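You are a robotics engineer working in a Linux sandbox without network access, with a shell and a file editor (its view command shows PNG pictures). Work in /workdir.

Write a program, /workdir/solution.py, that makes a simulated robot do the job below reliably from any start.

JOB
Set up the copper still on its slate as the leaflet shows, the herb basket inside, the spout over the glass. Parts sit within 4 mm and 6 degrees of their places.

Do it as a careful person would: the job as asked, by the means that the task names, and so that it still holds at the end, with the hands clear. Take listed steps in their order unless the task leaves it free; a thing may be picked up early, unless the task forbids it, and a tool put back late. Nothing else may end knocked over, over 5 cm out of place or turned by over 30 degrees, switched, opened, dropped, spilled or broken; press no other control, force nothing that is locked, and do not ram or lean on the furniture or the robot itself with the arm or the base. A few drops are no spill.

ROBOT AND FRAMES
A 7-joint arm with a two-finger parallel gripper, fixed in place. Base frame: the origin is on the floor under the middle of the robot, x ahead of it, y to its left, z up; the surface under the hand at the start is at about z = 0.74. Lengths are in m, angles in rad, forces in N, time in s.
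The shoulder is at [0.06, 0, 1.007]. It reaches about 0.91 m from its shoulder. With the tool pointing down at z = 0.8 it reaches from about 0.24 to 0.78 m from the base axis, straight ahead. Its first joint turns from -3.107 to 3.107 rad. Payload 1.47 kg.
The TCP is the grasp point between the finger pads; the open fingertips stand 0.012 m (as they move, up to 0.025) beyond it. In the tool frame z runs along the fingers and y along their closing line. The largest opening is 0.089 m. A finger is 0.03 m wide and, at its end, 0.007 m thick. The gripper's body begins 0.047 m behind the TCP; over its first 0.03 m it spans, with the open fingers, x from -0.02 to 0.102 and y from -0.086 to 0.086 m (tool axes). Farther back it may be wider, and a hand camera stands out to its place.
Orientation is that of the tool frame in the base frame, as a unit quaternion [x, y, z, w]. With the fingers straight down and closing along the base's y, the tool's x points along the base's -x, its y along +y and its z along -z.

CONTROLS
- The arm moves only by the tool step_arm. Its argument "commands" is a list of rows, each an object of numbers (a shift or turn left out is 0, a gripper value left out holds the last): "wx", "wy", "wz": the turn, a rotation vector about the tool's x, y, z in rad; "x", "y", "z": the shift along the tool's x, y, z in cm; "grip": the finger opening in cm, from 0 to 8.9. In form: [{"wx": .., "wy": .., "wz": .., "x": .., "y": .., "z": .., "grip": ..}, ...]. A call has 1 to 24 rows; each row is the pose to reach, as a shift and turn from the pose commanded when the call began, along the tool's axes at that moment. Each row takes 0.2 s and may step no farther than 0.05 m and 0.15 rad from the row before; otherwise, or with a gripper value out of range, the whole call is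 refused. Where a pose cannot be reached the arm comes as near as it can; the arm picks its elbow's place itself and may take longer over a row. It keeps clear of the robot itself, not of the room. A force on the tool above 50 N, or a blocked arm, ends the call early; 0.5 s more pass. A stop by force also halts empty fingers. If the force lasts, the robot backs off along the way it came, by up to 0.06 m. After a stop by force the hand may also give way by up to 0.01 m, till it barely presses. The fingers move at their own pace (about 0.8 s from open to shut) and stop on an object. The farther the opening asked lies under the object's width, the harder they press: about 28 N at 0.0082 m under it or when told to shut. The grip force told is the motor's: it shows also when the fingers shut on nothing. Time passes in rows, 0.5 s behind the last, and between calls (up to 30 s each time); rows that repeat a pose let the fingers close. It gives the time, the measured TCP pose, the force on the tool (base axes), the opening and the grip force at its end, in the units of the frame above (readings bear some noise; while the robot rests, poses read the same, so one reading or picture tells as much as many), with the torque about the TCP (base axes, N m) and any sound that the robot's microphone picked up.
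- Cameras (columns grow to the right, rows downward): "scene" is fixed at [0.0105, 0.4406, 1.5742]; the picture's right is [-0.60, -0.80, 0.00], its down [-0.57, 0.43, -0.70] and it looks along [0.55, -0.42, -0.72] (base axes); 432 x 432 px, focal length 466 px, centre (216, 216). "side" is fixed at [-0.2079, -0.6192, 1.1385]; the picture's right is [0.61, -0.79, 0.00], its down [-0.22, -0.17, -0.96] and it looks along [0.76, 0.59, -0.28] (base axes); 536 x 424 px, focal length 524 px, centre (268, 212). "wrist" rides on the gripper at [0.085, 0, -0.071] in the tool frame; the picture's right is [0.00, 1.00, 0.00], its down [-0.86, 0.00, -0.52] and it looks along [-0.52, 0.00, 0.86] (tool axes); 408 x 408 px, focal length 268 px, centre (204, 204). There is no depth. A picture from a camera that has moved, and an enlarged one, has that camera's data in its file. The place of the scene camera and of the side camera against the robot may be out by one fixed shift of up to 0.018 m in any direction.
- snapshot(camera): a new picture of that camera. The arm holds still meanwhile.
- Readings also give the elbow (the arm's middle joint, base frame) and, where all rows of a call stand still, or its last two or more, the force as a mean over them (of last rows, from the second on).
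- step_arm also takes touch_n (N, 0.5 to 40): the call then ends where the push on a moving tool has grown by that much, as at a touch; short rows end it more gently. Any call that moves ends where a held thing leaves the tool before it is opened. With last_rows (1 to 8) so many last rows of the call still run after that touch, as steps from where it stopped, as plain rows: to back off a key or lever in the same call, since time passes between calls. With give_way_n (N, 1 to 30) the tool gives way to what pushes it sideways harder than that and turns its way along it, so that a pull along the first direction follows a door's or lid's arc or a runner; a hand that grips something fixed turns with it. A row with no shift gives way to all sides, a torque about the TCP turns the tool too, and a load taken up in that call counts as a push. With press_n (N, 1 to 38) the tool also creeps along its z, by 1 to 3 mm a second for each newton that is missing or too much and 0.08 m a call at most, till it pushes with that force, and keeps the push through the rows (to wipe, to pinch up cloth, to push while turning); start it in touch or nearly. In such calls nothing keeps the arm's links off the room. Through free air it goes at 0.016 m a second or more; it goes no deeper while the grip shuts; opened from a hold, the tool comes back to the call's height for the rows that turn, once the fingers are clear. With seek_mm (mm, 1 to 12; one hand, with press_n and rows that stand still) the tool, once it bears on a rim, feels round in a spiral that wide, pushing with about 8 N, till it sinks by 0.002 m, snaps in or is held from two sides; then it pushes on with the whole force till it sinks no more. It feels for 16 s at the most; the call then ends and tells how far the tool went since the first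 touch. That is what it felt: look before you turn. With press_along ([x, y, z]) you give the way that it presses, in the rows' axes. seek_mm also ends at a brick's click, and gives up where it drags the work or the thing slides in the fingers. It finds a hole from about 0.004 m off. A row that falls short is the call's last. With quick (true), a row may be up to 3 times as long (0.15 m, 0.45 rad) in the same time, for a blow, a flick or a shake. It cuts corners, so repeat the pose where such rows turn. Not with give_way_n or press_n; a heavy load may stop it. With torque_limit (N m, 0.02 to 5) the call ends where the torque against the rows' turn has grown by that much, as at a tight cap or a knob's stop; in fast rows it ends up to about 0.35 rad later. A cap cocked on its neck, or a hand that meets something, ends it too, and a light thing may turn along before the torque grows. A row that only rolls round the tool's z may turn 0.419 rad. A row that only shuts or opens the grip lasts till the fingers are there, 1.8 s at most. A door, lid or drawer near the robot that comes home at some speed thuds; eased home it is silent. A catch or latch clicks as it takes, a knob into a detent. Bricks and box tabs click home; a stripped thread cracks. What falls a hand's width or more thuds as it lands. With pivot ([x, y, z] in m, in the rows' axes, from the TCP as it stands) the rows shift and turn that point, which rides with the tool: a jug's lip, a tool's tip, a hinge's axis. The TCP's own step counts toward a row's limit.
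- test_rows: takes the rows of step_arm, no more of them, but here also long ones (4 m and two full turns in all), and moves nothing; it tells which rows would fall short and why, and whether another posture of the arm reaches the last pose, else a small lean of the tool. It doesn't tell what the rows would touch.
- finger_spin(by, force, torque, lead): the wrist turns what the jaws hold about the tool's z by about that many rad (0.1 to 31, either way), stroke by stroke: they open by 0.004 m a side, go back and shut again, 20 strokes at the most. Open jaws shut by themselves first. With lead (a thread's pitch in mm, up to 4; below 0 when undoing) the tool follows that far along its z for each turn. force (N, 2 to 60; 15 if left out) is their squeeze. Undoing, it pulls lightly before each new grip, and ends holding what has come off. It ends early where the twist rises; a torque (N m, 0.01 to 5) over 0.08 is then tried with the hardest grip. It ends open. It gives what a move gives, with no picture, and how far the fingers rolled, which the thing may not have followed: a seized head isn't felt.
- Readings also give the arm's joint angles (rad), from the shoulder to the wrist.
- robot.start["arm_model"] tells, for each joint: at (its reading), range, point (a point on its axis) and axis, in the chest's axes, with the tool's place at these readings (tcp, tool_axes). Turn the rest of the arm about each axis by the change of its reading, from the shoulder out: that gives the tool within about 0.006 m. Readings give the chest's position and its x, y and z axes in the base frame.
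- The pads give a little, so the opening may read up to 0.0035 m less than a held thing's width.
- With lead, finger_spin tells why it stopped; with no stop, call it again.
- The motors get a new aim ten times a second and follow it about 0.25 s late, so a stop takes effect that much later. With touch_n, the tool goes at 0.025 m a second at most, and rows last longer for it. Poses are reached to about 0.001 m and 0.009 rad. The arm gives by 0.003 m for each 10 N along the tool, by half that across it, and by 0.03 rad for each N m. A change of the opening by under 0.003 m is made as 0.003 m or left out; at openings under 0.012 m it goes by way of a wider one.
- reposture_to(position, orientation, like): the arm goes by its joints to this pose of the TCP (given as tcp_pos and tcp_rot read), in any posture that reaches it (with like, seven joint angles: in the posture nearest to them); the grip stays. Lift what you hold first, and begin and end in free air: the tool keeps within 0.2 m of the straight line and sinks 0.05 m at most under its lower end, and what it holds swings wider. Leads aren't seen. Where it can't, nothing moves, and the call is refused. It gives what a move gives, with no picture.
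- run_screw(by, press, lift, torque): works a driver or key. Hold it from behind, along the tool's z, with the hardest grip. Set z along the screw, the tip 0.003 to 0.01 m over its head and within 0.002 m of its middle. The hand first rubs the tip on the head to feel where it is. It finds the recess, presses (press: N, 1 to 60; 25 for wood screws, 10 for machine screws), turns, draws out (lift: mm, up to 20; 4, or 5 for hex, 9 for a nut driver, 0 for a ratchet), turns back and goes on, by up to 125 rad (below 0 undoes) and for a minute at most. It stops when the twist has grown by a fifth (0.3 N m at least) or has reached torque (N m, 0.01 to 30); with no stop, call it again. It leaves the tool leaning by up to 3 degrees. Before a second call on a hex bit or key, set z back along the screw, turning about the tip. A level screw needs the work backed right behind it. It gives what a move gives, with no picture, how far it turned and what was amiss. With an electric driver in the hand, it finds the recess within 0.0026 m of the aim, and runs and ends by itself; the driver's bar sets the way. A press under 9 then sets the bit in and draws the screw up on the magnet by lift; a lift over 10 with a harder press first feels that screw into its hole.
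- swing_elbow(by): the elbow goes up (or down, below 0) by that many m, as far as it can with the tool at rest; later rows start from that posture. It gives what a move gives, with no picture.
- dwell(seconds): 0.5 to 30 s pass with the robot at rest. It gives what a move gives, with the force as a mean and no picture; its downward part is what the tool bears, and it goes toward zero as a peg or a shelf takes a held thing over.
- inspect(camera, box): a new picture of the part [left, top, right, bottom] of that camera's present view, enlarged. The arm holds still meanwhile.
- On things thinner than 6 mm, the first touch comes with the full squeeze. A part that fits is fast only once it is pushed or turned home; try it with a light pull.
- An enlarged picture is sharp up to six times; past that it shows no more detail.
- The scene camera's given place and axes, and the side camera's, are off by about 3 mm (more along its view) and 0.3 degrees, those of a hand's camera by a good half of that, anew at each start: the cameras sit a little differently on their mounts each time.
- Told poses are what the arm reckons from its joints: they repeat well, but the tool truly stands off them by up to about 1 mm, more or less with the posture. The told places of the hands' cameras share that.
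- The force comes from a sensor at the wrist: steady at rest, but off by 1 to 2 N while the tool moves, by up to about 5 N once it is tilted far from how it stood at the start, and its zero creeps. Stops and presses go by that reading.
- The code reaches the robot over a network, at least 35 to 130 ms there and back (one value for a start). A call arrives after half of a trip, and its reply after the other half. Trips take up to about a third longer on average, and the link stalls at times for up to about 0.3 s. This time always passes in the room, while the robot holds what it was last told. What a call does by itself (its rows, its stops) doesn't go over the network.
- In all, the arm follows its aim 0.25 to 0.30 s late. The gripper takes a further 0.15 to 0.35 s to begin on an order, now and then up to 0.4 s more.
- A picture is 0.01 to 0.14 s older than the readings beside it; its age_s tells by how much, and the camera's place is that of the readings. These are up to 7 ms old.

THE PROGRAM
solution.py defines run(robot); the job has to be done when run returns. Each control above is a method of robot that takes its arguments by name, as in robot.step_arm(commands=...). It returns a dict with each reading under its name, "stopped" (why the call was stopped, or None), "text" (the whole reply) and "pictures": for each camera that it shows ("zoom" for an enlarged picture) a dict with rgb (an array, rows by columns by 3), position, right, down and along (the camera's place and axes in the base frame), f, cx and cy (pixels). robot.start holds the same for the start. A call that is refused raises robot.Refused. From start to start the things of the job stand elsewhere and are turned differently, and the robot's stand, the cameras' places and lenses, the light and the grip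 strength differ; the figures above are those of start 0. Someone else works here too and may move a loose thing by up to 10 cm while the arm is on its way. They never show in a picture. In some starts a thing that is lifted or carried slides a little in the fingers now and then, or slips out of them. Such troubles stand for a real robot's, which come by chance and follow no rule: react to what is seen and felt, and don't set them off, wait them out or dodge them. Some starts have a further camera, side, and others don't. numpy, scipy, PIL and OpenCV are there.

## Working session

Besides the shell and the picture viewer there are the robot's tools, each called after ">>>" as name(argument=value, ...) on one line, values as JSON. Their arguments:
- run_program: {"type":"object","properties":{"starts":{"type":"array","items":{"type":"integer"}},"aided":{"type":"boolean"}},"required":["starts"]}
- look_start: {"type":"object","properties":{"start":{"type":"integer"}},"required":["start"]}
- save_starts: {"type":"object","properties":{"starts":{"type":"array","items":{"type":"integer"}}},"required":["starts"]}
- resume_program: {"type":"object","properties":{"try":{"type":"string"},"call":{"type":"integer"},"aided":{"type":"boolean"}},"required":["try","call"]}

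Start 0 reads:
time: 0.0
tcp_pos: [0.434, -0.2811, 1.0863]
tcp_rot: [0.0, 1.0, 0.0, 0.0]
wrist_force: [0.0, 0.0, 0.0]
moment: [0.0, 0.0, 0.0]
width: 0.0889
gripper_force: 0.1
joint angles: [-0.661, -0.035, 0.017, 1.738, 0.0, 1.438, 2.496]
elbow: [0.0941, -0.025, 1.3019]
chest position: [0.0, -0.0, 1.007]
chest axes: [[1.0, 0.0004, 0.0], [-0.0004, 1.0, 0.0], [0.0, 0.0, 1.0]]
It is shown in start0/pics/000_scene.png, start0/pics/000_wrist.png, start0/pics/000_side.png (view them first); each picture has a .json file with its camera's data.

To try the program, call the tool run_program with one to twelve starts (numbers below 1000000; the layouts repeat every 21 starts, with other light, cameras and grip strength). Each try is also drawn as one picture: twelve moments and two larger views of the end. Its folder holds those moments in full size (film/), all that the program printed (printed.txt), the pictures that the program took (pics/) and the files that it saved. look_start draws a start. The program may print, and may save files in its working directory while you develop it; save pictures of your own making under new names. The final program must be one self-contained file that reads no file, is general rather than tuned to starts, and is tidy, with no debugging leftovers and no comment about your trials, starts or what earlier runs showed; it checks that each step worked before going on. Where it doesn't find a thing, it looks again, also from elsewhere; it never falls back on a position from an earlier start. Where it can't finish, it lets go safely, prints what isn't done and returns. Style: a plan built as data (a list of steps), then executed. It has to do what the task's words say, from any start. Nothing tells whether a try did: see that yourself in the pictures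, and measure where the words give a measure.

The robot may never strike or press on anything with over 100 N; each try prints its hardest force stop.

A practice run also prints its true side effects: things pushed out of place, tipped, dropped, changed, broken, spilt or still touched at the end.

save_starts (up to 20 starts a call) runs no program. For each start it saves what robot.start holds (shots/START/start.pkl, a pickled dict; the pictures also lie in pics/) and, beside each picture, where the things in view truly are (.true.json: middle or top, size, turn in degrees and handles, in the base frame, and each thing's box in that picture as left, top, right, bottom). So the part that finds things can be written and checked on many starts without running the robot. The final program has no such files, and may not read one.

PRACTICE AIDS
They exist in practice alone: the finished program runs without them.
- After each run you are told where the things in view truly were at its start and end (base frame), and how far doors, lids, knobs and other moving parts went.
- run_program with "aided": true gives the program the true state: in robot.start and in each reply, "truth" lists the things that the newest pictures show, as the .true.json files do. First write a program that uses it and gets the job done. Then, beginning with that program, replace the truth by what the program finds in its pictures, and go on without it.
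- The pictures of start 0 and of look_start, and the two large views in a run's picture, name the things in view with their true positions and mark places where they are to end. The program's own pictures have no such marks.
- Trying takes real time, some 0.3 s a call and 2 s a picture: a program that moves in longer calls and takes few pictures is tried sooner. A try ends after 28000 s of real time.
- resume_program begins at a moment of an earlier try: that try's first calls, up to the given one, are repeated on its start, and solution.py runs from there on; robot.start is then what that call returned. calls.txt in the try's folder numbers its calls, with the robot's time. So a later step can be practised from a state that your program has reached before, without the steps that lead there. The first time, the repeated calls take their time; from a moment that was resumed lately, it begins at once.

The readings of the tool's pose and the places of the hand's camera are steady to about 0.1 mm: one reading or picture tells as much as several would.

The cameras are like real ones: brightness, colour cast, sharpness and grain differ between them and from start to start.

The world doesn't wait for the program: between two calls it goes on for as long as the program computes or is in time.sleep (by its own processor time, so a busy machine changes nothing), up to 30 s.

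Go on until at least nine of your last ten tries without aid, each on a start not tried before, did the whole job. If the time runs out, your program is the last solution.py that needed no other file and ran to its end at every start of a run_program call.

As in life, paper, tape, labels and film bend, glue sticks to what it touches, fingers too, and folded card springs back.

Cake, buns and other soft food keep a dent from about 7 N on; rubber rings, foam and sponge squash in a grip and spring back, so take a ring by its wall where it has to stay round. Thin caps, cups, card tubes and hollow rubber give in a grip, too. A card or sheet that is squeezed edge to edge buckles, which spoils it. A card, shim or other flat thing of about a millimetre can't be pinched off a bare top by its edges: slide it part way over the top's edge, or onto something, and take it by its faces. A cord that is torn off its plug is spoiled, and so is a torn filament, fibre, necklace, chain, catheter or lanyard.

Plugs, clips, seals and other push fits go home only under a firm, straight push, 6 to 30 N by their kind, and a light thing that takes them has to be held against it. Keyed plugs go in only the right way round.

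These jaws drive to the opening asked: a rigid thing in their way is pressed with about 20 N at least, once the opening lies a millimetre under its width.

```bash
cd /workdir; ls -laR . | head -50; cat start0/pics/*.json; nproc; python3 -V
```

```text
.:
total 16
drwxr-xr-x  4 agent agent 4096 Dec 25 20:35 .
drwxr-xr-x 22 root  root  4096 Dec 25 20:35 ..
drwxr-xr-x  2 agent agent 4096 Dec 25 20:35 pics
drwxr-xr-x  3 agent agent 4096 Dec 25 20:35 start0

./pics:
total 8
drwxr-xr-x 2 agent agent 4096 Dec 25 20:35 .
drwxr-xr-x 4 agent agent 4096 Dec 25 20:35 ..

./start0:
total 12
drwxr-xr-x 3 agent agent 4096 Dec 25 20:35 .
drwxr-xr-x 4 agent agent 4096 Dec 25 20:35 ..
drwxr-xr-x 2 agent agent 4096 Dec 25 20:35 pics

./start0/pics:
total 880
drwxr-xr-x 2 agent agent   4096 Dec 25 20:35 .
drwxr-xr-x 3 agent agent   4096 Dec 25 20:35 ..
-rw-r--r-- 1 agent agent    199 Jan  1  1970 000_scene.json
-rw-r--r-- 1 agent agent 298405 Jan  1  1970 000_scene.png
-rw-r--r-- 1 agent agent    198 Jan  1  1970 000_side.json
-rw-r--r-- 1 agent agent 353063 Jan  1  1970 000_side.png
-rw-r--r-- 1 agent agent    197 Jan  1  1970 000_wrist.json
-rw-r--r-- 1 agent agent 222825 Jan  1  1970 000_wrist.png
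{"position": [0.0105, 0.4406, 1.5742], "right": [-0.6049, -0.7963, 0.0], "down": [-0.5712, 0.4339, -0.6967], "along": [0.5548, -0.4215, -0.7173], "f": 466.2, "cx": 216.0, "cy": 216.0, "age_s": 0.113}{"position": [-0.2079, -0.6192, 1.1385], "right": [0.615, -0.7885, 0.0], "down": [-0.2183, -0.1703, -0.9609], "along": [0.7577, 0.591, -0.2769], "f": 524.1, "cx": 268.0, "cy": 212.0, "age_s": 0.096}{"position": [0.3487, -0.2805, 1.1565], "right": [-0.0001, 1.0, 0.0019], "down": [0.8555, -0.0008, 0.5178], "along": [0.5178, 0.0017, -0.8555], "f": 268.2, "cx": 204.0, "cy": 204.0, "age_s": 0.048}2
Python 3.13.15
```

View /workdir/start0/pics/000_scene.png

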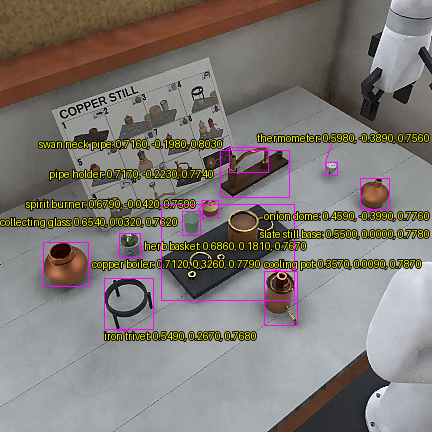

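View /workdir/start0/pics/000_wrist.png

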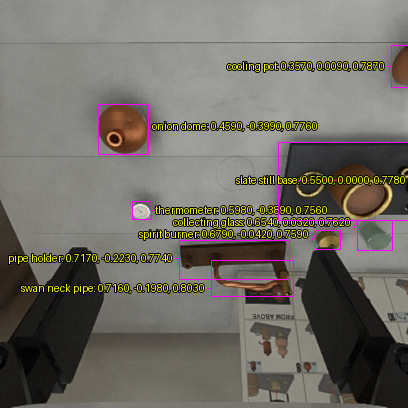

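View /workdir/start0/pics/000_side.png

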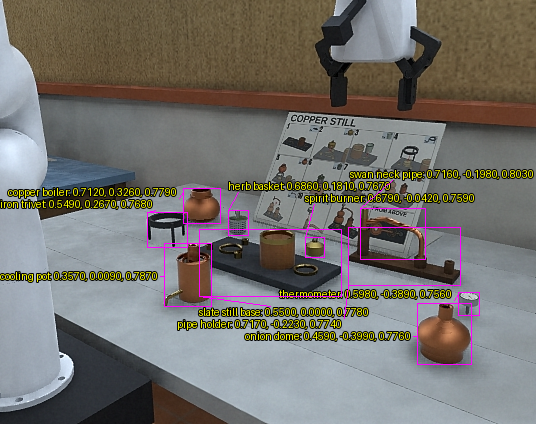

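>>> save_starts(starts=[0,1,2,3,4,5,6,7,8,9,10,11,12,13,14,15,16,17,18,19])

```text
shots/0: start.pkl, pics/000_scene.true.json, pics/000_wrist.true.json, pics/000_side.true.json
shots/1: start.pkl, pics/000_scene.true.json, pics/000_wrist.true.json, pics/000_side.true.json
shots/2: start.pkl, pics/000_scene.true.json, pics/000_wrist.true.json, pics/000_side.true.json
shots/3: start.pkl, pics/000_scene.true.json, pics/000_wrist.true.json, pics/000_side.true.json
shots/4: start.pkl, pics/000_scene.true.json, pics/000_wrist.true.json, pics/000_side.true.json
shots/5: start.pkl, pics/000_scene.true.json, pics/000_wrist.true.json, pics/000_side.true.json
shots/6: start.pkl, pics/000_scene.true.json, pics/000_wrist.true.json, pics/000_side.true.json
shots/7: start.pkl, pics/000_scene.true.json, pics/000_wrist.true.json, pics/000_side.true.json
shots/8: start.pkl, pics/000_scene.true.json, pics/000_wrist.true.json, pics/000_side.true.json
shots/9: start.pkl, pics/000_scene.true.json, pics/000_wrist.true.json, pics/000_side.true.json
shots/10: start.pkl, pics/000_scene.true.json, pics/000_wrist.true.json, pics/000_side.true.json
shots/11: start.pkl, pics/000_scene.true.json, pics/000_wrist.true.json, pics/000_side.true.json
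shots/12: start.pkl, pics/000_scene.true.json, pics/000_wrist.true.json, pics/000_side.true.json
shots/13: start.pkl, pics/000_scene.true.json, pics/000_wrist.true.json, pics/000_side.true.json
shots/14: start.pkl, pics/000_scene.true.json, pics/000_wrist.true.json, pics/000_side.true.json
shots/15: start.pkl, pics/000_scene.true.json, pics/000_wrist.true.json, pics/000_side.true.json
shots/16: start.pkl, pics/000_scene.true.json, pics/000_wrist.true.json, pics/000_side.true.json
shots/17: start.pkl, pics/000_scene.true.json, pics/000_wrist.true.json, pics/000_side.true.json
shots/18: start.pkl, pics/000_scene.true.json, pics/000_wrist.true.json, pics/000_side.true.json
shots/19: start.pkl, pics/000_scene.true.json, pics/000_wrist.true.json, pics/000_side.true.json
```

```bash
cd /workdir; ls -R shots | head -40; cat shots/0/pics/*scene.true.json
```

```text
shots:
0
1
10
11
12
13
14
15
16
17
18
19
2
3
4
5
6
7
8
9

shots/0:
pics
start.pkl

shots/0/pics:
000_scene.json
000_scene.png
000_scene.true.json
000_side.json
000_side.png
000_side.true.json
000_wrist.json
000_wrist.png
000_wrist.true.json

shots/1:
pics
start.pkl
{"time_s": 0.0, "things": [{"name": "spirit burner", "centre": [0.679, -0.042, 0.759], "size": [0.04, 0.04, 0.037], "yaw": 141.0, "tilt": 0, "foot_top_z": [0.74, 0.777], "box": [202, 200, 218, 217]}, {"name": "collecting glass", "centre": [0.654, 0.032, 0.762], "size": [0.042, 0.04, 0.044], "yaw": 6.0, "tilt": 0, "foot_top_z": [0.74, 0.784], "box": [182, 211, 200, 235]}, {"name": "iron trivet", "centre": [0.549, 0.267, 0.768], "size": [0.086, 0.092, 0.056], "yaw": -89.0, "tilt": 0, "foot_top_z": [0.74, 0.796], "box": [104, 278, 153, 329]}, {"name": "copper boiler", "centre": [0.712, 0.326, 0.779], "size": [0.094, 0.094, 0.078], "yaw": 48.0, "tilt": 0, "foot_top_z":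 [0.74, 0.818], "box": [43, 242, 88, 286]}, {"name": "herb basket", "centre": [0.686, 0.181, 0.767], "size": [0.048, 0.048, 0.055], "yaw": 105.0, "tilt": 0, "foot_top_z": [0.74, 0.795], "box": [119, 233, 140, 257]}, {"name": "onion dome", "centre": [0.459, -0.399, 0.776], "size": [0.072, 0.072, 0.072], "yaw": -54.0, "tilt": 0, "foot_top_z": [0.74, 0.812], "box": [360, 178, 389, 209]}, {"name": "cooling pot", "centre": [0.357, 0.009, 0.787], "size": [0.093, 0.056, 0.095], "yaw": 173.0, "tilt": 0, "foot_top_z": [0.74, 0.835], "box": [264, 271, 297, 325]}, {"name": "swan neck pipe", "centre": [0.716, -0.198, 0.803], "size": [0.137, 0.017, 0.093], "yaw": -87.0, "tilt": 0, "foot_top_z": [0.756, 0.849], "box": [229, 147, 268, 172]}, {"name": "thermometer", "centre": [0.598, -0.389, 0.756], "size": [0.03, 0.03, 0.032], "yaw": 26.0, "tilt": 0, "foot_top_z": [0.74, 0.772], "box": [325, 162, 337, 175]}, {"name": "slate still base", "centre": [0.55, 0.0, 0.778], "size": [0.29, 0.13, 0.077], "yaw": -90.0, "tilt": 0, "foot_top_z": [0.74, 0.817], "box": [161, 204, 294, 300]}, {"name": "pipe holder", "centre": [0.717, -0.223, 0.774], "size": [0.21, 0.05, 0.067], "yaw": -87.0, "tilt": 0, "foot_top_z": [0.74, 0.807], "box": [220, 150, 289, 197]}]}
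```

```bash
cd /workdir; cat > lay.py <<'E'
import json,glob,pickle
import numpy as np
np.set_printoptions(precision=3,suppress=True,linewidth=200)
for s in range(20):
    st=pickle.load(open(f'shots/{s}/start.pkl','rb'))
    T={}
    for f in glob.glob(f'shots/{s}/pics/*.true.json'):
        for t in json.load(open(f))['things']: T[t['name']]=t
    print('START',s,st['tcp_pos'],st['tcp_rot'],list(st['pictures']),st.get('chest_position'))
    for n,t in T.items(): print('   ',n.ljust(20),t['centre'],t['size'],t['yaw'],t['foot_top_z'], {k:v for k,v in t.items() if k not in('name','centre','size','yaw','foot_top_z','box','tilt')})
st=pickle.load(open(f'shots/0/start.pkl','rb'))
for k,v in st.items():
    if k!='pictures': print(k,v)
for k,v in st['pictures'].items(): print(k,{a:b for a,b in v.items() if a!='rgb'})
E
python3 lay.py
```

```text
START 0 [0.434, -0.2811, 1.0863] [0.0, 1.0, 0.0, 0.0] ['scene', 'wrist', 'side'] None
    spirit burner        [0.679, -0.042, 0.759] [0.04, 0.04, 0.037] 141.0 [0.74, 0.777] {}
    collecting glass     [0.654, 0.032, 0.762] [0.042, 0.04, 0.044] 6.0 [0.74, 0.784] {}
    iron trivet          [0.549, 0.267, 0.768] [0.086, 0.092, 0.056] -89.0 [0.74, 0.796] {}
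    copper boiler        [0.712, 0.326, 0.779] [0.094, 0.094, 0.078] 48.0 [0.74, 0.818] {}
    herb basket          [0.686, 0.181, 0.767] [0.048, 0.048, 0.055] 105.0 [0.74, 0.795] {}
    onion dome           [0.459, -0.399, 0.776] [0.072, 0.072, 0.072] -54.0 [0.74, 0.812] {}
    cooling pot          [0.357, 0.009, 0.787] [0.093, 0.056, 0.095] 173.0 [0.74, 0.835] {}
    swan neck pipe       [0.716, -0.198, 0.803] [0.137, 0.017, 0.093] -87.0 [0.756, 0.849] {}
    thermometer          [0.598, -0.389, 0.756] [0.03, 0.03, 0.032] 26.0 [0.74, 0.772] {}
    slate still base     [0.55, 0.0, 0.778] [0.29, 0.13, 0.077] -90.0 [0.74, 0.817] {}
    pipe holder          [0.717, -0.223, 0.774] [0.21, 0.05, 0.067] -87.0 [0.74, 0.807] {}
START 1 [0.2737, -0.2396, 1.0146] [0.0, 1.0, 0.0, 0.0] ['scene', 'wrist', 'side'] None
    spirit burner        [0.385, -0.156, 0.759] [0.04, 0.04, 0.037] 162.0 [0.74, 0.777] {}
    collecting glass     [0.831, -0.298, 0.762] [0.042, 0.04, 0.044] -94.0 [0.74, 0.784] {}
    iron trivet          [0.514, 0.179, 0.768] [0.086, 0.092, 0.056] -115.0 [0.74, 0.796] {}
    copper boiler        [0.676, 0.166, 0.779] [0.094, 0.094, 0.078] -100.0 [0.74, 0.818] {}
    herb basket          [0.663, 0.391, 0.767] [0.048, 0.048, 0.055] 77.0 [0.74, 0.795] {}
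    onion dome           [0.699, -0.54, 0.776] [0.072, 0.072, 0.072] -146.0 [0.74, 0.812] {}
    cooling pot          [0.692, -0.111, 0.787] [0.093, 0.056, 0.095] -110.0 [0.74, 0.835] {}
    swan neck pipe       [0.644, -0.307, 0.803] [0.137, 0.017, 0.093] -97.0 [0.756, 0.849] {}
    thermometer          [0.48, -0.408, 0.756] [0.03, 0.03, 0.032] 75.0 [0.74, 0.772] {}
    slate still base     [0.55, -0.05, 0.778] [0.29, 0.13, 0.077] -90.0 [0.74, 0.817] {}
START 2 [0.436, 0.0458, 1.0777] [0.0, 1.0, 0.001, 0.001] ['scene', 'wrist', 'side'] None
    spirit burner        [0.404, 0.17, 0.759] [0.04, 0.04, 0.037] -25.0 [0.74, 0.777] {}
    collecting glass     [0.677, 0.245, 0.762] [0.042, 0.04, 0.044] 145.0 [0.74, 0.784] {}
    iron trivet          [0.481, 0.544, 0.768] [0.086, 0.092, 0.056] 100.0 [0.74, 0.796] {}
    copper boiler        [0.638, 0.388, 0.779] [0.094, 0.094, 0.078] -90.0 [0.74, 0.818] {}
    herb basket          [0.381, 0.42, 0.767] [0.048, 0.048, 0.055] -37.0 [0.74, 0.795] {}
    onion dome           [0.308, 0.068, 0.776] [0.072, 0.072, 0.072] 75.0 [0.74, 0.812] {}
    cooling pot          [0.572, -0.098, 0.787] [0.093, 0.056, 0.095] -169.0 [0.74, 0.835] {}
    swan neck pipe       [0.665, -0.126, 0.803] [0.137, 0.017, 0.093] -89.0 [0.756, 0.849] {}
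    thermometer          [0.704, -0.154, 0.756] [0.03, 0.03, 0.032] 179.0 [0.74, 0.772] {}
    slate still base     [0.55, 0.15, 0.778] [0.29, 0.13, 0.077] -90.0 [0.74, 0.817] {}
    pipe holder          [0.666, -0.151, 0.774] [0.21, 0.05, 0.067] -89.0 [0.74, 0.807] {}
START 3 [0.208, 0.362, 0.9897] [0.0, 1.0, 0.0, 0.0] ['scene', 'wrist', 'side'] None
    spirit burner        [0.696, 0.203, 0.759] [0.04, 0.04, 0.037] 155.0 [0.74, 0.777] {}
    collecting glass     [0.566, -0.296, 0.762] [0.042, 0.04, 0.044] 84.0 [0.74, 0.784] {}
    iron trivet          [0.429, 0.422, 0.768] [0.086, 0.092, 0.056] -102.0 [0.74, 0.796] {}
    copper boiler        [0.721, 0.479, 0.779] [0.094, 0.094, 0.078] -116.0 [0.74, 0.818] {}
    herb basket          [0.617, 0.34, 0.767] [0.048, 0.048, 0.055] -151.0 [0.74, 0.795] {}
    onion dome           [0.49, -0.188, 0.776] [0.072, 0.072, 0.072] 178.0 [0.74, 0.812] {}
    cooling pot          [0.35, 0.012, 0.787] [0.093, 0.056, 0.095] -79.0 [0.74, 0.835] {}
    swan neck pipe       [0.67, -0.052, 0.803] [0.137, 0.017, 0.093] -95.0 [0.756, 0.849] {}
    thermometer          [0.586, -0.094, 0.756] [0.03, 0.03, 0.032] -91.0 [0.74, 0.772] {}
START 4 [0.487, 0.0637, 1.0099] [0.0, 1.0, 0.0, 0.0] ['scene', 'wrist', 'side'] None
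    spirit burner        [0.356, 0.285, 0.759] [0.04, 0.04, 0.037] 171.0 [0.74, 0.777] {}
    collecting glass     [0.788, -0.237, 0.762] [0.042, 0.04, 0.044] -168.0 [0.74, 0.784] {}
    iron trivet          [0.523, 0.488, 0.768] [0.086, 0.092, 0.056] 90.0 [0.74, 0.796] {}
    copper boiler        [0.654, 0.337, 0.779] [0.094, 0.094, 0.078] -65.0 [0.74, 0.818] {}
    herb basket          [0.443, 0.28, 0.767] [0.048, 0.048, 0.055] -29.0 [0.74, 0.795] {}
    onion dome           [0.473, -0.205, 0.776] [0.072, 0.072, 0.072] 135.0 [0.74, 0.812] {}
    cooling pot          [0.348, 0.112, 0.787] [0.093, 0.056, 0.095] -171.0 [0.74, 0.835] {}
    swan neck pipe       [0.575, -0.195, 0.803] [0.137, 0.017, 0.093] -83.0 [0.756, 0.849] {}
    thermometer          [0.583, -0.377, 0.756] [0.03, 0.03, 0.032] 120.0 [0.74, 0.772] {}
    slate still base     [0.55, 0.05, 0.778] [0.29, 0.13, 0.077] -90.0 [0.74, 0.817] {}
    pipe holder          [0.578, -0.22, 0.774] [0.21, 0.05, 0.067] -83.0 [0.74, 0.807] {}
    copper still leaflet [0.839, 0.072, 0.873] [0.42, 0.193, 0.265] -88.0 [0.74, 1.005] {}
START 5 [0.4029, -0.0062, 1.0707] [0.0, 1.0, 0.0, -0.001] ['scene', 'wrist', 'side'] None
    spirit burner        [0.446, 0.296, 0.759] [0.04, 0.04, 0.037] 65.0 [0.74, 0.777] {}
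    collecting glass     [0.763, -0.208, 0.762] [0.042, 0.04, 0.044] -150.0 [0.74, 0.784] {}
    iron trivet          [0.437, 0.449, 0.768] [0.086, 0.092, 0.056] 79.0 [0.74, 0.796] {}
    copper boiler        [0.682, 0.301, 0.779] [0.094, 0.094, 0.078] 98.0 [0.74, 0.818] {}
    herb basket          [0.653, 0.455, 0.767] [0.048, 0.048, 0.055] 110.0 [0.74, 0.795] {}
    onion dome           [0.567, -0.389, 0.776] [0.072, 0.072, 0.072] 54.0 [0.74, 0.812] {}
    cooling pot          [0.415, -0.127, 0.787] [0.093, 0.056, 0.095] -162.0 [0.74, 0.835] {}
    swan neck pipe       [0.669, -0.11, 0.803] [0.137, 0.017, 0.093] -89.0 [0.756, 0.849] {}
    thermometer          [0.539, -0.297, 0.756] [0.03, 0.03, 0.032] 179.0 [0.74, 0.772] {}
    slate still base     [0.55, 0.1, 0.778] [0.29, 0.13, 0.077] -90.0 [0.74, 0.817] {}
    pipe holder          [0.67, -0.135, 0.774] [0.21, 0.05, 0.067] -89.0 [0.74, 0.807] {}
START 6 [0.4584, -0.0651, 1.0099] [0.0, 1.0, 0.0, 0.0] ['scene', 'wrist', 'side'] None
    spirit burner        [0.436, 0.312, 0.759] [0.04, 0.04, 0.037] -24.0 [0.74, 0.777] {}
    collecting glass     [0.532, -0.287, 0.762] [0.042, 0.04, 0.044] -169.0 [0.74, 0.784] {}
    iron trivet          [0.597, 0.201, 0.768] [0.086, 0.092, 0.056] -138.0 [0.74, 0.796] {}
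    copper boiler        [0.399, 0.134, 0.779] [0.094, 0.094, 0.078] 180.0 [0.74, 0.818] {}
    herb basket          [0.688, 0.061, 0.767] [0.048, 0.048, 0.055] -100.0 [0.74, 0.795] {}
    onion dome           [0.601, -0.524, 0.776] [0.072, 0.072, 0.072] 166.0 [0.74, 0.812] {}
    cooling pot          [0.405, -0.438, 0.787] [0.093, 0.056, 0.095] -163.0 [0.74, 0.835] {}
    swan neck pipe       [0.69, -0.218, 0.803] [0.137, 0.017, 0.093] -91.0 [0.756, 0.849] {}
    thermometer          [0.5, -0.381, 0.756] [0.03, 0.03, 0.032] -80.0 [0.74, 0.772] {}
    slate still base     [0.55, -0.05, 0.778] [0.29, 0.13, 0.077] -90.0 [0.74, 0.817] {}
    pipe holder          [0.689, -0.243, 0.774] [0.21, 0.05, 0.067] -91.0 [0.74, 0.807] {}
    copper still leaflet [0.849, -0.164, 0.873] [0.42, 0.193, 0.265] -93.0 [0.74, 1.005] {}
START 7 [0.4692, -0.2552, 0.9912] [0.0, 1.0, -0.001, 0.001] ['scene', 'wrist', 'side'] None
    spirit burner        [0.742, 0.202, 0.759] [0.04, 0.04, 0.037] -155.0 [0.74, 0.777] {}
    collecting glass     [0.728, 0.053, 0.762] [0.042, 0.04, 0.044] -62.0 [0.74, 0.784] {}
    iron trivet          [0.467, 0.331, 0.768] [0.086, 0.092, 0.056] -178.0 [0.74, 0.796] {}
    copper boiler        [0.692, 0.343, 0.779] [0.094, 0.094, 0.078] 157.0 [0.74, 0.818] {}
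    herb basket          [0.575, 0.398, 0.767] [0.048, 0.048, 0.055] 34.0 [0.74, 0.795] {}
    onion dome           [0.64, -0.39, 0.776] [0.072, 0.072, 0.072] 117.0 [0.74, 0.812] {}
    cooling pot          [0.404, -0.212, 0.787] [0.093, 0.056, 0.095] 81.0 [0.74, 0.835] {}
    swan neck pipe       [0.694, -0.194, 0.803] [0.137, 0.017, 0.093] -71.0 [0.756, 0.849] {}
    thermometer          [0.48, -0.113, 0.756] [0.03, 0.03, 0.032] 19.0 [0.74, 0.772] {}
    pipe holder          [0.702, -0.218, 0.774] [0.21, 0.05, 0.067] -71.0 [0.74, 0.807] {}
    slate still base     [0.6, 0.05, 0.778] [0.29, 0.13, 0.077] -90.0 [0.74, 0.817] {}
START 8 [0.3405, 0.2715, 1.003] [0.0, 1.0, 0.0, 0.0] ['scene', 'wrist', 'side'] None
    spirit burner        [0.642, 0.369, 0.759] [0.04, 0.04, 0.037] 155.0 [0.74, 0.777] {}
    collecting glass     [0.676, -0.008, 0.762] [0.042, 0.04, 0.044] 26.0 [0.74, 0.784] {}
    iron trivet          [0.501, 0.416, 0.768] [0.086, 0.092, 0.056] 140.0 [0.74, 0.796] {}
    copper boiler        [0.386, 0.255, 0.779] [0.094, 0.094, 0.078] 68.0 [0.74, 0.818] {}
    herb basket          [0.658, 0.275, 0.767] [0.048, 0.048, 0.055] 4.0 [0.74, 0.795] {}
    onion dome           [0.671, -0.403, 0.776] [0.072, 0.072, 0.072] 87.0 [0.74, 0.812] {}
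    cooling pot          [0.474, -0.186, 0.787] [0.093, 0.056, 0.095] -119.0 [0.74, 0.835] {}
    swan neck pipe       [0.679, -0.185, 0.803] [0.137, 0.017, 0.093] -90.0 [0.756, 0.849] {}
    thermometer          [0.621, -0.29, 0.756] [0.03, 0.03, 0.032] 115.0 [0.74, 0.772] {}
    slate still base     [0.55, 0.05, 0.778] [0.29, 0.13, 0.077] -90.0 [0.74, 0.817] {}
START 9 [0.4638, -0.2251, 1.0826] [-0.001, 1.0, 0.0, 0.0] ['scene', 'wrist', 'side'] None
    spirit burner        [0.36, 0.359, 0.759] [0.04, 0.04, 0.037] -156.0 [0.74, 0.777] {}
    collecting glass     [0.672, -0.042, 0.762] [0.042, 0.04, 0.044] -107.0 [0.74, 0.784] {}
    iron trivet          [0.533, 0.345, 0.768] [0.086, 0.092, 0.056] 176.0 [0.74, 0.796] {}
    copper boiler        [0.684, 0.399, 0.779] [0.094, 0.094, 0.078] -29.0 [0.74, 0.818] {}
    herb basket          [0.328, 0.195, 0.767] [0.048, 0.048, 0.055] -144.0 [0.74, 0.795] {}
    onion dome           [0.502, -0.408, 0.776] [0.072, 0.072, 0.072] -71.0 [0.74, 0.812] {}
    cooling pot          [0.427, -0.29, 0.787] [0.093, 0.056, 0.095] -69.0 [0.74, 0.835] {}
    swan neck pipe       [0.674, -0.191, 0.803] [0.137, 0.017, 0.093] -96.0 [0.756, 0.849] {}
    thermometer          [0.583, -0.349, 0.756] [0.03, 0.03, 0.032] 21.0 [0.74, 0.772] {}
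    pipe holder          [0.671, -0.215, 0.774] [0.21, 0.05, 0.067] -96.0 [0.74, 0.807] {}
    slate still base     [0.55, 0.0, 0.778] [0.29, 0.13, 0.077] -90.0 [0.74, 0.817] {}
START 10 [0.2443, -0.3146, 0.9942] [0.001, 1.0, 0.001, 0.0] ['scene', 'wrist', 'side'] None
    spirit burner        [0.417, -0.091, 0.759] [0.04, 0.04, 0.037] -171.0 [0.74, 0.777] {}
    collecting glass     [0.327, -0.296, 0.762] [0.042, 0.04, 0.044] -29.0 [0.74, 0.784] {}
    iron trivet          [0.483, 0.259, 0.768] [0.086, 0.092, 0.056] -12.0 [0.74, 0.796] {}
    copper boiler        [0.502, 0.071, 0.779] [0.094, 0.094, 0.078] 19.0 [0.74, 0.818] {}
    herb basket          [0.706, 0.301, 0.767] [0.048, 0.048, 0.055] -98.0 [0.74, 0.795] {}
    onion dome           [0.509, -0.456, 0.776] [0.072, 0.072, 0.072] 105.0 [0.74, 0.812] {}
    cooling pot          [0.517, -0.602, 0.787] [0.093, 0.056, 0.095] -174.0 [0.74, 0.835] {}
    swan neck pipe       [0.631, -0.467, 0.803] [0.137, 0.017, 0.093] -73.0 [0.756, 0.849] {}
    thermometer          [0.651, -0.385, 0.756] [0.03, 0.03, 0.032] -140.0 [0.74, 0.772] {}
    slate still base     [0.55, -0.15, 0.778] [0.29, 0.13, 0.077] -90.0 [0.74, 0.817] {}
START 11 [0.2211, 0.313, 1.0269] [0.0, 1.0, -0.001, 0.0] ['scene', 'wrist', 'side'] None
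    spirit burner        [0.646, 0.246, 0.759] [0.04, 0.04, 0.037] 160.0 [0.74, 0.777] {}
    collecting glass     [0.391, 0.022, 0.762] [0.042, 0.04, 0.044] -159.0 [0.74, 0.784] {}
    iron trivet          [0.336, 0.418, 0.768] [0.086, 0.092, 0.056] 142.0 [0.74, 0.796] {}
    copper boiler        [0.541, 0.275, 0.779] [0.094, 0.094, 0.078] -15.0 [0.74, 0.818] {}
    herb basket          [0.65, 0.388, 0.767] [0.048, 0.048, 0.055] 102.0 [0.74, 0.795] {}
    onion dome           [0.36, -0.203, 0.776] [0.072, 0.072, 0.072] 167.0 [0.74, 0.812] {}
    cooling pot          [0.573, -0.183, 0.787] [0.093, 0.056, 0.095] 162.0 [0.74, 0.835] {}
    swan neck pipe       [0.695, -0.233, 0.803] [0.137, 0.017, 0.093] -90.0 [0.756, 0.849] {}
    thermometer          [0.478, -0.304, 0.756] [0.03, 0.03, 0.032] -52.0 [0.74, 0.772] {}
START 12 [0.4432, -0.1341, 1.0566] [0.0, 1.0, 0.0, -0.001] ['scene', 'wrist', 'side'] None
    spirit burner        [0.715, 0.094, 0.759] [0.04, 0.04, 0.037] 58.0 [0.74, 0.777] {}
    collecting glass     [0.569, -0.391, 0.762] [0.042, 0.04, 0.044] 127.0 [0.74, 0.784] {}
    iron trivet          [0.453, 0.495, 0.768] [0.086, 0.092, 0.056] -171.0 [0.74, 0.796] {}
    copper boiler        [0.539, 0.314, 0.779] [0.094, 0.094, 0.078] -115.0 [0.74, 0.818] {}
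    herb basket          [0.666, 0.305, 0.767] [0.048, 0.048, 0.055] 69.0 [0.74, 0.795] {}
    onion dome           [0.698, -0.341, 0.776] [0.072, 0.072, 0.072] -90.0 [0.74, 0.812] {}
    cooling pot          [0.552, -0.25, 0.787] [0.093, 0.056, 0.095] 96.0 [0.74, 0.835] {}
    swan neck pipe       [0.704, -0.114, 0.803] [0.137, 0.017, 0.093] -88.0 [0.756, 0.849] {}
    thermometer          [0.568, -0.136, 0.756] [0.03, 0.03, 0.032] -178.0 [0.74, 0.772] {}
    slate still base     [0.55, 0.05, 0.778] [0.29, 0.13, 0.077] -90.0 [0.74, 0.817] {}
    pipe holder          [0.705, -0.139, 0.774] [0.21, 0.05, 0.067] -88.0 [0.74, 0.807] {}
START 13 [0.4117, -0.2111, 1.0838] [0.001, 1.0, -0.001, 0.001] ['scene', 'wrist', 'side'] None
    spirit burner        [0.695, 0.163, 0.759] [0.04, 0.04, 0.037] -45.0 [0.74, 0.777] {}
    collecting glass     [0.706, -0.005, 0.762] [0.042, 0.04, 0.044] -132.0 [0.74, 0.784] {}
    iron trivet          [0.454, 0.284, 0.768] [0.086, 0.092, 0.056] -112.0 [0.74, 0.796] {}
    copper boiler        [0.646, 0.292, 0.779] [0.094, 0.094, 0.078] -81.0 [0.74, 0.818] {}
    herb basket          [0.623, 0.419, 0.767] [0.048, 0.048, 0.055] 97.0 [0.74, 0.795] {}
    onion dome           [0.463, -0.232, 0.776] [0.072, 0.072, 0.072] 15.0 [0.74, 0.812] {}
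    cooling pot          [0.388, -0.037, 0.787] [0.093, 0.056, 0.095] -132.0 [0.74, 0.835] {}
    swan neck pipe       [0.578, -0.244, 0.803] [0.137, 0.017, 0.093] -72.0 [0.756, 0.849] {}
    thermometer          [0.718, -0.179, 0.756] [0.03, 0.03, 0.032] -81.0 [0.74, 0.772] {}
    pipe holder          [0.586, -0.268, 0.774] [0.21, 0.05, 0.067] -72.0 [0.74, 0.807] {}
    slate still base     [0.55, 0.05, 0.778] [0.29, 0.13, 0.077] -90.0 [0.74, 0.817] {}
START 14 [0.4543, 0.09, 1.0904] [0.0, 1.0, 0.001, 0.0] ['scene', 'wrist', 'side'] None
    spirit burner        [0.466, 0.25, 0.759] [0.04, 0.04, 0.037] 39.0 [0.74, 0.777] {}
    collecting glass     [0.778, -0.464, 0.762] [0.042, 0.04, 0.044] 6.0 [0.74, 0.784] {}
    iron trivet          [0.58, 0.347, 0.768] [0.086, 0.092, 0.056] -95.0 [0.74, 0.796] {}
    copper boiler        [0.612, 0.185, 0.779] [0.094, 0.094, 0.078] -87.0 [0.74, 0.818] {}
    herb basket          [0.781, 0.228, 0.767] [0.048, 0.048, 0.055] -44.0 [0.74, 0.795] {}
    onion dome           [0.462, -0.437, 0.776] [0.072, 0.072, 0.072] -168.0 [0.74, 0.812] {}
    cooling pot          [0.4, -0.24, 0.787] [0.093, 0.056, 0.095] -61.0 [0.74, 0.835] {}
    swan neck pipe       [0.657, -0.345, 0.803] [0.137, 0.017, 0.093] -89.0 [0.756, 0.849] {}
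    thermometer          [0.583, -0.473, 0.756] [0.03, 0.03, 0.032] 15.0 [0.74, 0.772] {}
    slate still base     [0.55, -0.05, 0.778] [0.29, 0.13, 0.077] -90.0 [0.74, 0.817] {}
START 15 [0.4552, 0.0827, 1.0223] [0.0, 1.0, 0.0, 0.0] ['scene', 'wrist', 'side'] None
    spirit burner        [0.74, 0.201, 0.759] [0.04, 0.04, 0.037] 41.0 [0.74, 0.777] {}
    collecting glass     [0.578, -0.24, 0.762] [0.042, 0.04, 0.044] 111.0 [0.74, 0.784] {}
    iron trivet          [0.505, 0.357, 0.768] [0.086, 0.092, 0.056] -163.0 [0.74, 0.796] {}
    copper boiler        [0.766, 0.335, 0.779] [0.094, 0.094, 0.078] -32.0 [0.74, 0.818] {}
    herb basket          [0.623, 0.42, 0.767] [0.048, 0.048, 0.055] 142.0 [0.74, 0.795] {}
    onion dome           [0.538, -0.359, 0.776] [0.072, 0.072, 0.072] 25.0 [0.74, 0.812] {}
    cooling pot          [0.732, 0.032, 0.787] [0.093, 0.056, 0.095] 172.0 [0.74, 0.835] {}
    swan neck pipe       [0.739, -0.22, 0.803] [0.137, 0.017, 0.093] -96.0 [0.756, 0.849] {}
    thermometer          [0.714, -0.093, 0.756] [0.03, 0.03, 0.032] 8.0 [0.74, 0.772] {}
    slate still base     [0.6, 0.05, 0.778] [0.29, 0.13, 0.077] -90.0 [0.74, 0.817] {}
START 16 [0.4181, -0.1988, 1.0252] [0.0, 1.0, 0.001, 0.0] ['scene', 'wrist', 'side'] None
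    spirit burner        [0.671, 0.227, 0.759] [0.04, 0.04, 0.037] -165.0 [0.74, 0.777] {}
    collecting glass     [0.688, 0.125, 0.762] [0.042, 0.04, 0.044] -100.0 [0.74, 0.784] {}
    iron trivet          [0.356, 0.447, 0.768] [0.086, 0.092, 0.056] -137.0 [0.74, 0.796] {}
    copper boiler        [0.637, 0.374, 0.779] [0.094, 0.094, 0.078] 62.0 [0.74, 0.818] {}
    herb basket          [0.51, 0.494, 0.767] [0.048, 0.048, 0.055] -107.0 [0.74, 0.795] {}
    onion dome           [0.389, -0.122, 0.776] [0.072, 0.072, 0.072] 43.0 [0.74, 0.812] {}
    cooling pot          [0.555, -0.36, 0.787] [0.093, 0.056, 0.095] -78.0 [0.74, 0.835] {}
    swan neck pipe       [0.658, -0.153, 0.803] [0.137, 0.017, 0.093] -109.0 [0.756, 0.849] {}
    thermometer          [0.71, -0.356, 0.756] [0.03, 0.03, 0.032] 154.0 [0.74, 0.772] {}
    pipe holder          [0.65, -0.176, 0.774] [0.21, 0.05, 0.067] -109.0 [0.74, 0.807] {}
    slate still base     [0.55, 0.1, 0.778] [0.29, 0.13, 0.077] -90.0 [0.74, 0.817] {}
START 17 [0.4477, -0.1182, 1.0603] [-0.001, 1.0, 0.0, 0.0] ['scene', 'wrist', 'side'] None
    spirit burner        [0.68, 0.096, 0.759] [0.04, 0.04, 0.037] 37.0 [0.74, 0.777] {}
    collecting glass     [0.743, -0.184, 0.762] [0.042, 0.04, 0.044] 85.0 [0.74, 0.784] {}
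    iron trivet          [0.363, 0.296, 0.768] [0.086, 0.092, 0.056] -113.0 [0.74, 0.796] {}
    copper boiler        [0.708, 0.469, 0.779] [0.094, 0.094, 0.078] -180.0 [0.74, 0.818] {}
    herb basket          [0.673, 0.192, 0.767] [0.048, 0.048, 0.055] 173.0 [0.74, 0.795] {}
    onion dome           [0.334, 0.032, 0.776] [0.072, 0.072, 0.072] -171.0 [0.74, 0.812] {}
    cooling pot          [0.847, -0.182, 0.787] [0.093, 0.056, 0.095] 8.0 [0.74, 0.835] {}
    swan neck pipe       [0.657, -0.2, 0.803] [0.137, 0.017, 0.093] -108.0 [0.756, 0.849] {}
    thermometer          [0.603, -0.376, 0.756] [0.03, 0.03, 0.032] -161.0 [0.74, 0.772] {}
    slate still base     [0.55, 0.05, 0.778] [0.29, 0.13, 0.077] -90.0 [0.74, 0.817] {}
    pipe holder          [0.649, -0.224, 0.774] [0.21, 0.05, 0.067] -108.0 [0.74, 0.807] {}
START 18 [0.4482, 0.0829, 1.0773] [-0.001, 1.0, 0.0, 0.0] ['scene', 'wrist', 'side'] None
    spirit burner        [0.526, 0.069, 0.759] [0.04, 0.04, 0.037] 154.0 [0.74, 0.777] {}
    collecting glass     [0.447, -0.009, 0.762] [0.042, 0.04, 0.044] 49.0 [0.74, 0.784] {}
    iron trivet          [0.578, 0.435, 0.768] [0.086, 0.092, 0.056] 35.0 [0.74, 0.796] {}
    copper boiler        [0.618, 0.299, 0.779] [0.094, 0.094, 0.078] -74.0 [0.74, 0.818] {}
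    herb basket          [0.798, 0.344, 0.767] [0.048, 0.048, 0.055] 120.0 [0.74, 0.795] {}
    onion dome           [0.52, -0.311, 0.776] [0.072, 0.072, 0.072] -88.0 [0.74, 0.812] {}
    cooling pot          [0.608, -0.212, 0.787] [0.093, 0.056, 0.095] 100.0 [0.74, 0.835] {}
    swan neck pipe       [0.771, -0.174, 0.803] [0.137, 0.017, 0.093] -95.0 [0.756, 0.849] {}
    thermometer          [0.536, -0.161, 0.756] [0.03, 0.03, 0.032] -88.0 [0.74, 0.772] {}
    slate still base     [0.65, 0.05, 0.778] [0.29, 0.13, 0.077] -90.0 [0.74, 0.817] {}
START 19 [0.382, 0.157, 1.072] [-0.001, 1.0, 0.0, 0.0] ['scene', 'wrist', 'side'] None
    spirit burner        [0.672, 0.011, 0.759] [0.04, 0.04, 0.037] -134.0 [0.74, 0.777] {}
    collecting glass     [0.468, -0.365, 0.762] [0.042, 0.04, 0.044] 40.0 [0.74, 0.784] {}
    iron trivet          [0.389, 0.184, 0.768] [0.086, 0.092, 0.056] -63.0 [0.74, 0.796] {}
    copper boiler        [0.654, 0.198, 0.779] [0.094, 0.094, 0.078] 20.0 [0.74, 0.818] {}
    herb basket          [0.374, 0.041, 0.767] [0.048, 0.048, 0.055] 53.0 [0.74, 0.795] {}
    onion dome           [0.565, -0.276, 0.776] [0.072, 0.072, 0.072] 38.0 [0.74, 0.812] {}
    cooling pot          [0.373, -0.064, 0.787] [0.093, 0.056, 0.095] -179.0 [0.74, 0.835] {}
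    swan neck pipe       [0.683, -0.306, 0.803] [0.137, 0.017, 0.093] -96.0 [0.756, 0.849] {}
    thermometer          [0.657, -0.163, 0.756] [0.03, 0.03, 0.032] -156.0 [0.74, 0.772] {}
    slate still base     [0.55, -0.05, 0.778] [0.29, 0.13, 0.077] -90.0 [0.74, 0.817] {}
stopped None
text time: 0.0
tcp_pos: [0.434, -0.2811, 1.0863]
tcp_rot: [0.0, 1.0, 0.0, 0.0]
wrist_force: [0.0, 0.0, 0.0]
moment: [0.0, 0.0, 0.0]
width: 0.0889
gripper_force: 0.1
joint angles: [-0.661, -0.035, 0.017, 1.738, 0.0, 1.438, 2.496]
elbow: [0.0941, -0.025, 1.3019]
chest position: [0.0, -0.0, 1.007]
chest axes: [[1.0, 0.0004, 0.0], [-0.0004, 1.0, 0.0], [0.0, 0.0, 1.0]]
time 0.0
tcp_pos [0.434, -0.2811, 1.0863]
tcp_rot [0.0, 1.0, 0.0, 0.0]
wrist_force [0.0, 0.0, 0.0]
moment [0.0, 0.0, 0.0]
width 0.0889
gripper_force 0.1
joint angles [-0.661, -0.035, 0.017, 1.738, 0.0, 1.438, 2.496]
elbow [0.0941, -0.025, 1.3019]
chest position [0.0, -0.0, 1.007]
chest axes [[1.0, 0.0004, 0.0], [-0.0004, 1.0, 0.0], [0.0, 0.0, 1.0]]
arm_model {'at': [-0.662, -0.03543, 0.01658, 1.73887, 0.0007, 1.43833, 2.49565], 'range': [[-3.05433, 3.05433], [-2.02458, 2.05949], [-3.05433, 3.05433], [-0.05236, 3.15905], [-3.05433, 3.05433], [-1.65806, 3.10669], [-3.05433, 3.05433]], 'point': [[0.06, 0.0, 0.0], [0.06, 0.0, 0.0], [0.0518, 0.0064, 0.2928], [0.0937, -0.0252, 0.2947], [0.3731, -0.2355, 0.3262], [0.3731, -0.2355, 0.3262], [0.4338, -0.2812, 0.2292]], 'axis': [[0.0, 0.0, 1.0], [0.6147, 0.7887, 0.0], [-0.028, 0.0218, 0.9994], [0.6015, 0.7988, -0.0006], [0.7918, -0.5963, -0.1322], [0.6016, 0.7988, 0.0001], [0.0, 0.0002, -1.0]], 'slides': [False, False, False, False, False, False, False], 'tcp': [0.4338, -0.2812, 0.0794], 'tool_axes': [[-1.0, -0.0004, 0.0], [-0.0004, 1.0, 0.0002], [0.0, 0.0002, -1.0]]}
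scene {'position': array([0.011, 0.441, 1.574]), 'right': array([-0.605, -0.796,  0.   ]), 'down': array([-0.571,  0.434, -0.697]), 'along': array([ 0.555, -0.421, -0.717]), 'f': 466.2, 'cx': 216.0, 'cy': 216.0, 'age_s': 0.113}
wrist {'position': array([ 0.349, -0.281,  1.157]), 'right': array([-0.   ,  1.   ,  0.002]), 'down': array([ 0.856, -0.001,  0.518]), 'along': array([ 0.518,  0.002, -0.856]), 'f': 268.2, 'cx': 204.0, 'cy': 204.0, 'age_s': 0.048}
side {'position': array([-0.208, -0.619,  1.139]), 'right': array([ 0.615, -0.788,  0.   ]), 'down': array([-0.218, -0.17 , -0.961]), 'along': array([ 0.758,  0.591, -0.277]), 'f': 524.1, 'cx': 268.0, 'cy': 212.0, 'age_s': 0.096}
```

```bash
cd /workdir; cat > solution.py <<'E'
import numpy as np
def run(robot):
    r=robot.inspect(camera='scene',box=[45,55,245,255])
    print(r['text'])
    for b in ([50,80,130,160],[110,65,190,145],[150,55,230,135],[60,130,140,210],[110,115,190,195],[160,110,240,190]):
        r=robot.inspect(camera='scene',box=b)
    r=robot.inspect(camera='side',box=[250,100,450,260])
    r=robot.inspect(camera='side',box=[140,170,340,330])
    r=robot.inspect(camera='side',box=[340,190,500,370])
    print({k:(v if k!='rgb' else v.shape) for k,v in r['pictures']['zoom'].items()})
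E
python3 - <<'E'
from PIL import Image
import glob
for cam in ('scene','side','wrist'):
    ims=[Image.open(f'/workdir/shots/{s}/pics/000_{cam}.png') for s in range(20)]
    w=max(i.width for i in ims);h=max(i.height for i in ims)
    print([i.size for i in ims])
    M=Image.new('RGB',(w*5,h*4))
    for k,i in enumerate(ims): M.paste(i,(k%5*w,k//5*h))
    M.save(f'/workdir/pics/all_{cam}.png')
E
```

```text
[(432, 432), (432, 432), (432, 432), (432, 432), (432, 432), (432, 432), (432, 432), (432, 432), (432, 432), (432, 432), (432, 432), (432, 432), (432, 432), (432, 432), (432, 432), (432, 432), (432, 432), (432, 432), (432, 432), (432, 432)]
[(536, 424), (536, 424), (536, 424), (536, 424), (536, 424), (536, 424), (536, 424), (536, 424), (536, 424), (536, 424), (536, 424), (536, 424), (536, 424), (536, 424), (536, 424), (536, 424), (536, 424), (536, 424), (536, 424), (536, 424)]
[(408, 408), (408, 408), (408, 408), (408, 408), (408, 408), (408, 408), (408, 408), (408, 408), (408, 408), (408, 408), (408, 408), (408, 408), (408, 408), (408, 408), (408, 408), (408, 408), (408, 408), (408, 408), (408, 408), (408, 408)]
```

>>> run_program(starts=[0])

```text
start 0: the program ran to its end; ended at 1 s after 10 calls; force stops 0; side effects: none; picture: runs/002_start0/film.png
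truly, at the start (base frame, m): spirit burner middle [0.679, -0.042, 0.759], turned 141.0 degrees; collecting glass middle [0.654, 0.032, 0.762], turned 6.0 degrees; iron trivet middle [0.549, 0.267, 0.768], turned -89.0 degrees; copper boiler middle [0.712, 0.326, 0.779], turned 48.0 degrees; herb basket middle [0.686, 0.181, 0.767], turned 105.0 degrees; onion dome middle [0.459, -0.399, 0.776], turned -54.0 degrees; cooling pot middle [0.357, 0.009, 0.787], turned 173.0 degrees; swan neck pipe middle [0.716, -0.198, 0.803], turned -87.0 degrees; thermometer middle [0.598, -0.389, 0.756], turned 26.0 degrees; slate still base middle [0.55, 0.0, 0.778], turned -90.0 degrees; pipe holder middle [0.717, -0.223, 0.774], turned -87.0 degrees
truly, at the end (base frame, m): spirit burner middle [0.679, -0.042, 0.759], turned 141.0 degrees; collecting glass middle [0.654, 0.032, 0.762], turned 6.0 degrees; iron trivet middle [0.549, 0.267, 0.768], turned -89.0 degrees; copper boiler middle [0.712, 0.326, 0.779], turned 48.0 degrees; herb basket middle [0.686, 0.181, 0.767], turned 105.0 degrees; onion dome middle [0.459, -0.399, 0.776], turned -54.0 degrees; cooling pot middle [0.357, 0.009, 0.787], turned 173.0 degrees; swan neck pipe middle [0.716, -0.198, 0.803], turned -87.0 degrees; thermometer middle [0.598, -0.389, 0.756], turned 26.0 degrees; slate still base middle [0.55, 0.0, 0.778], turned -90.0 degrees; pipe holder middle [0.717, -0.223, 0.774], turned -87.0 degrees
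2.16 times; it has an f, cx and cy of its own
{'position': array([-0.2079, -0.6192,  1.1385]), 'right': array([ 0.615 , -0.7885,  0.    ]), 'down': array([-0.2183, -0.1703, -0.9609]), 'along': array([ 0.7577,  0.591 , -0.2769]), 'f': 1234.7, 'cx': -90.0, 'cy': 51.8, 'age_s': 0.128, 'rgb': (424, 536, 3)}
```

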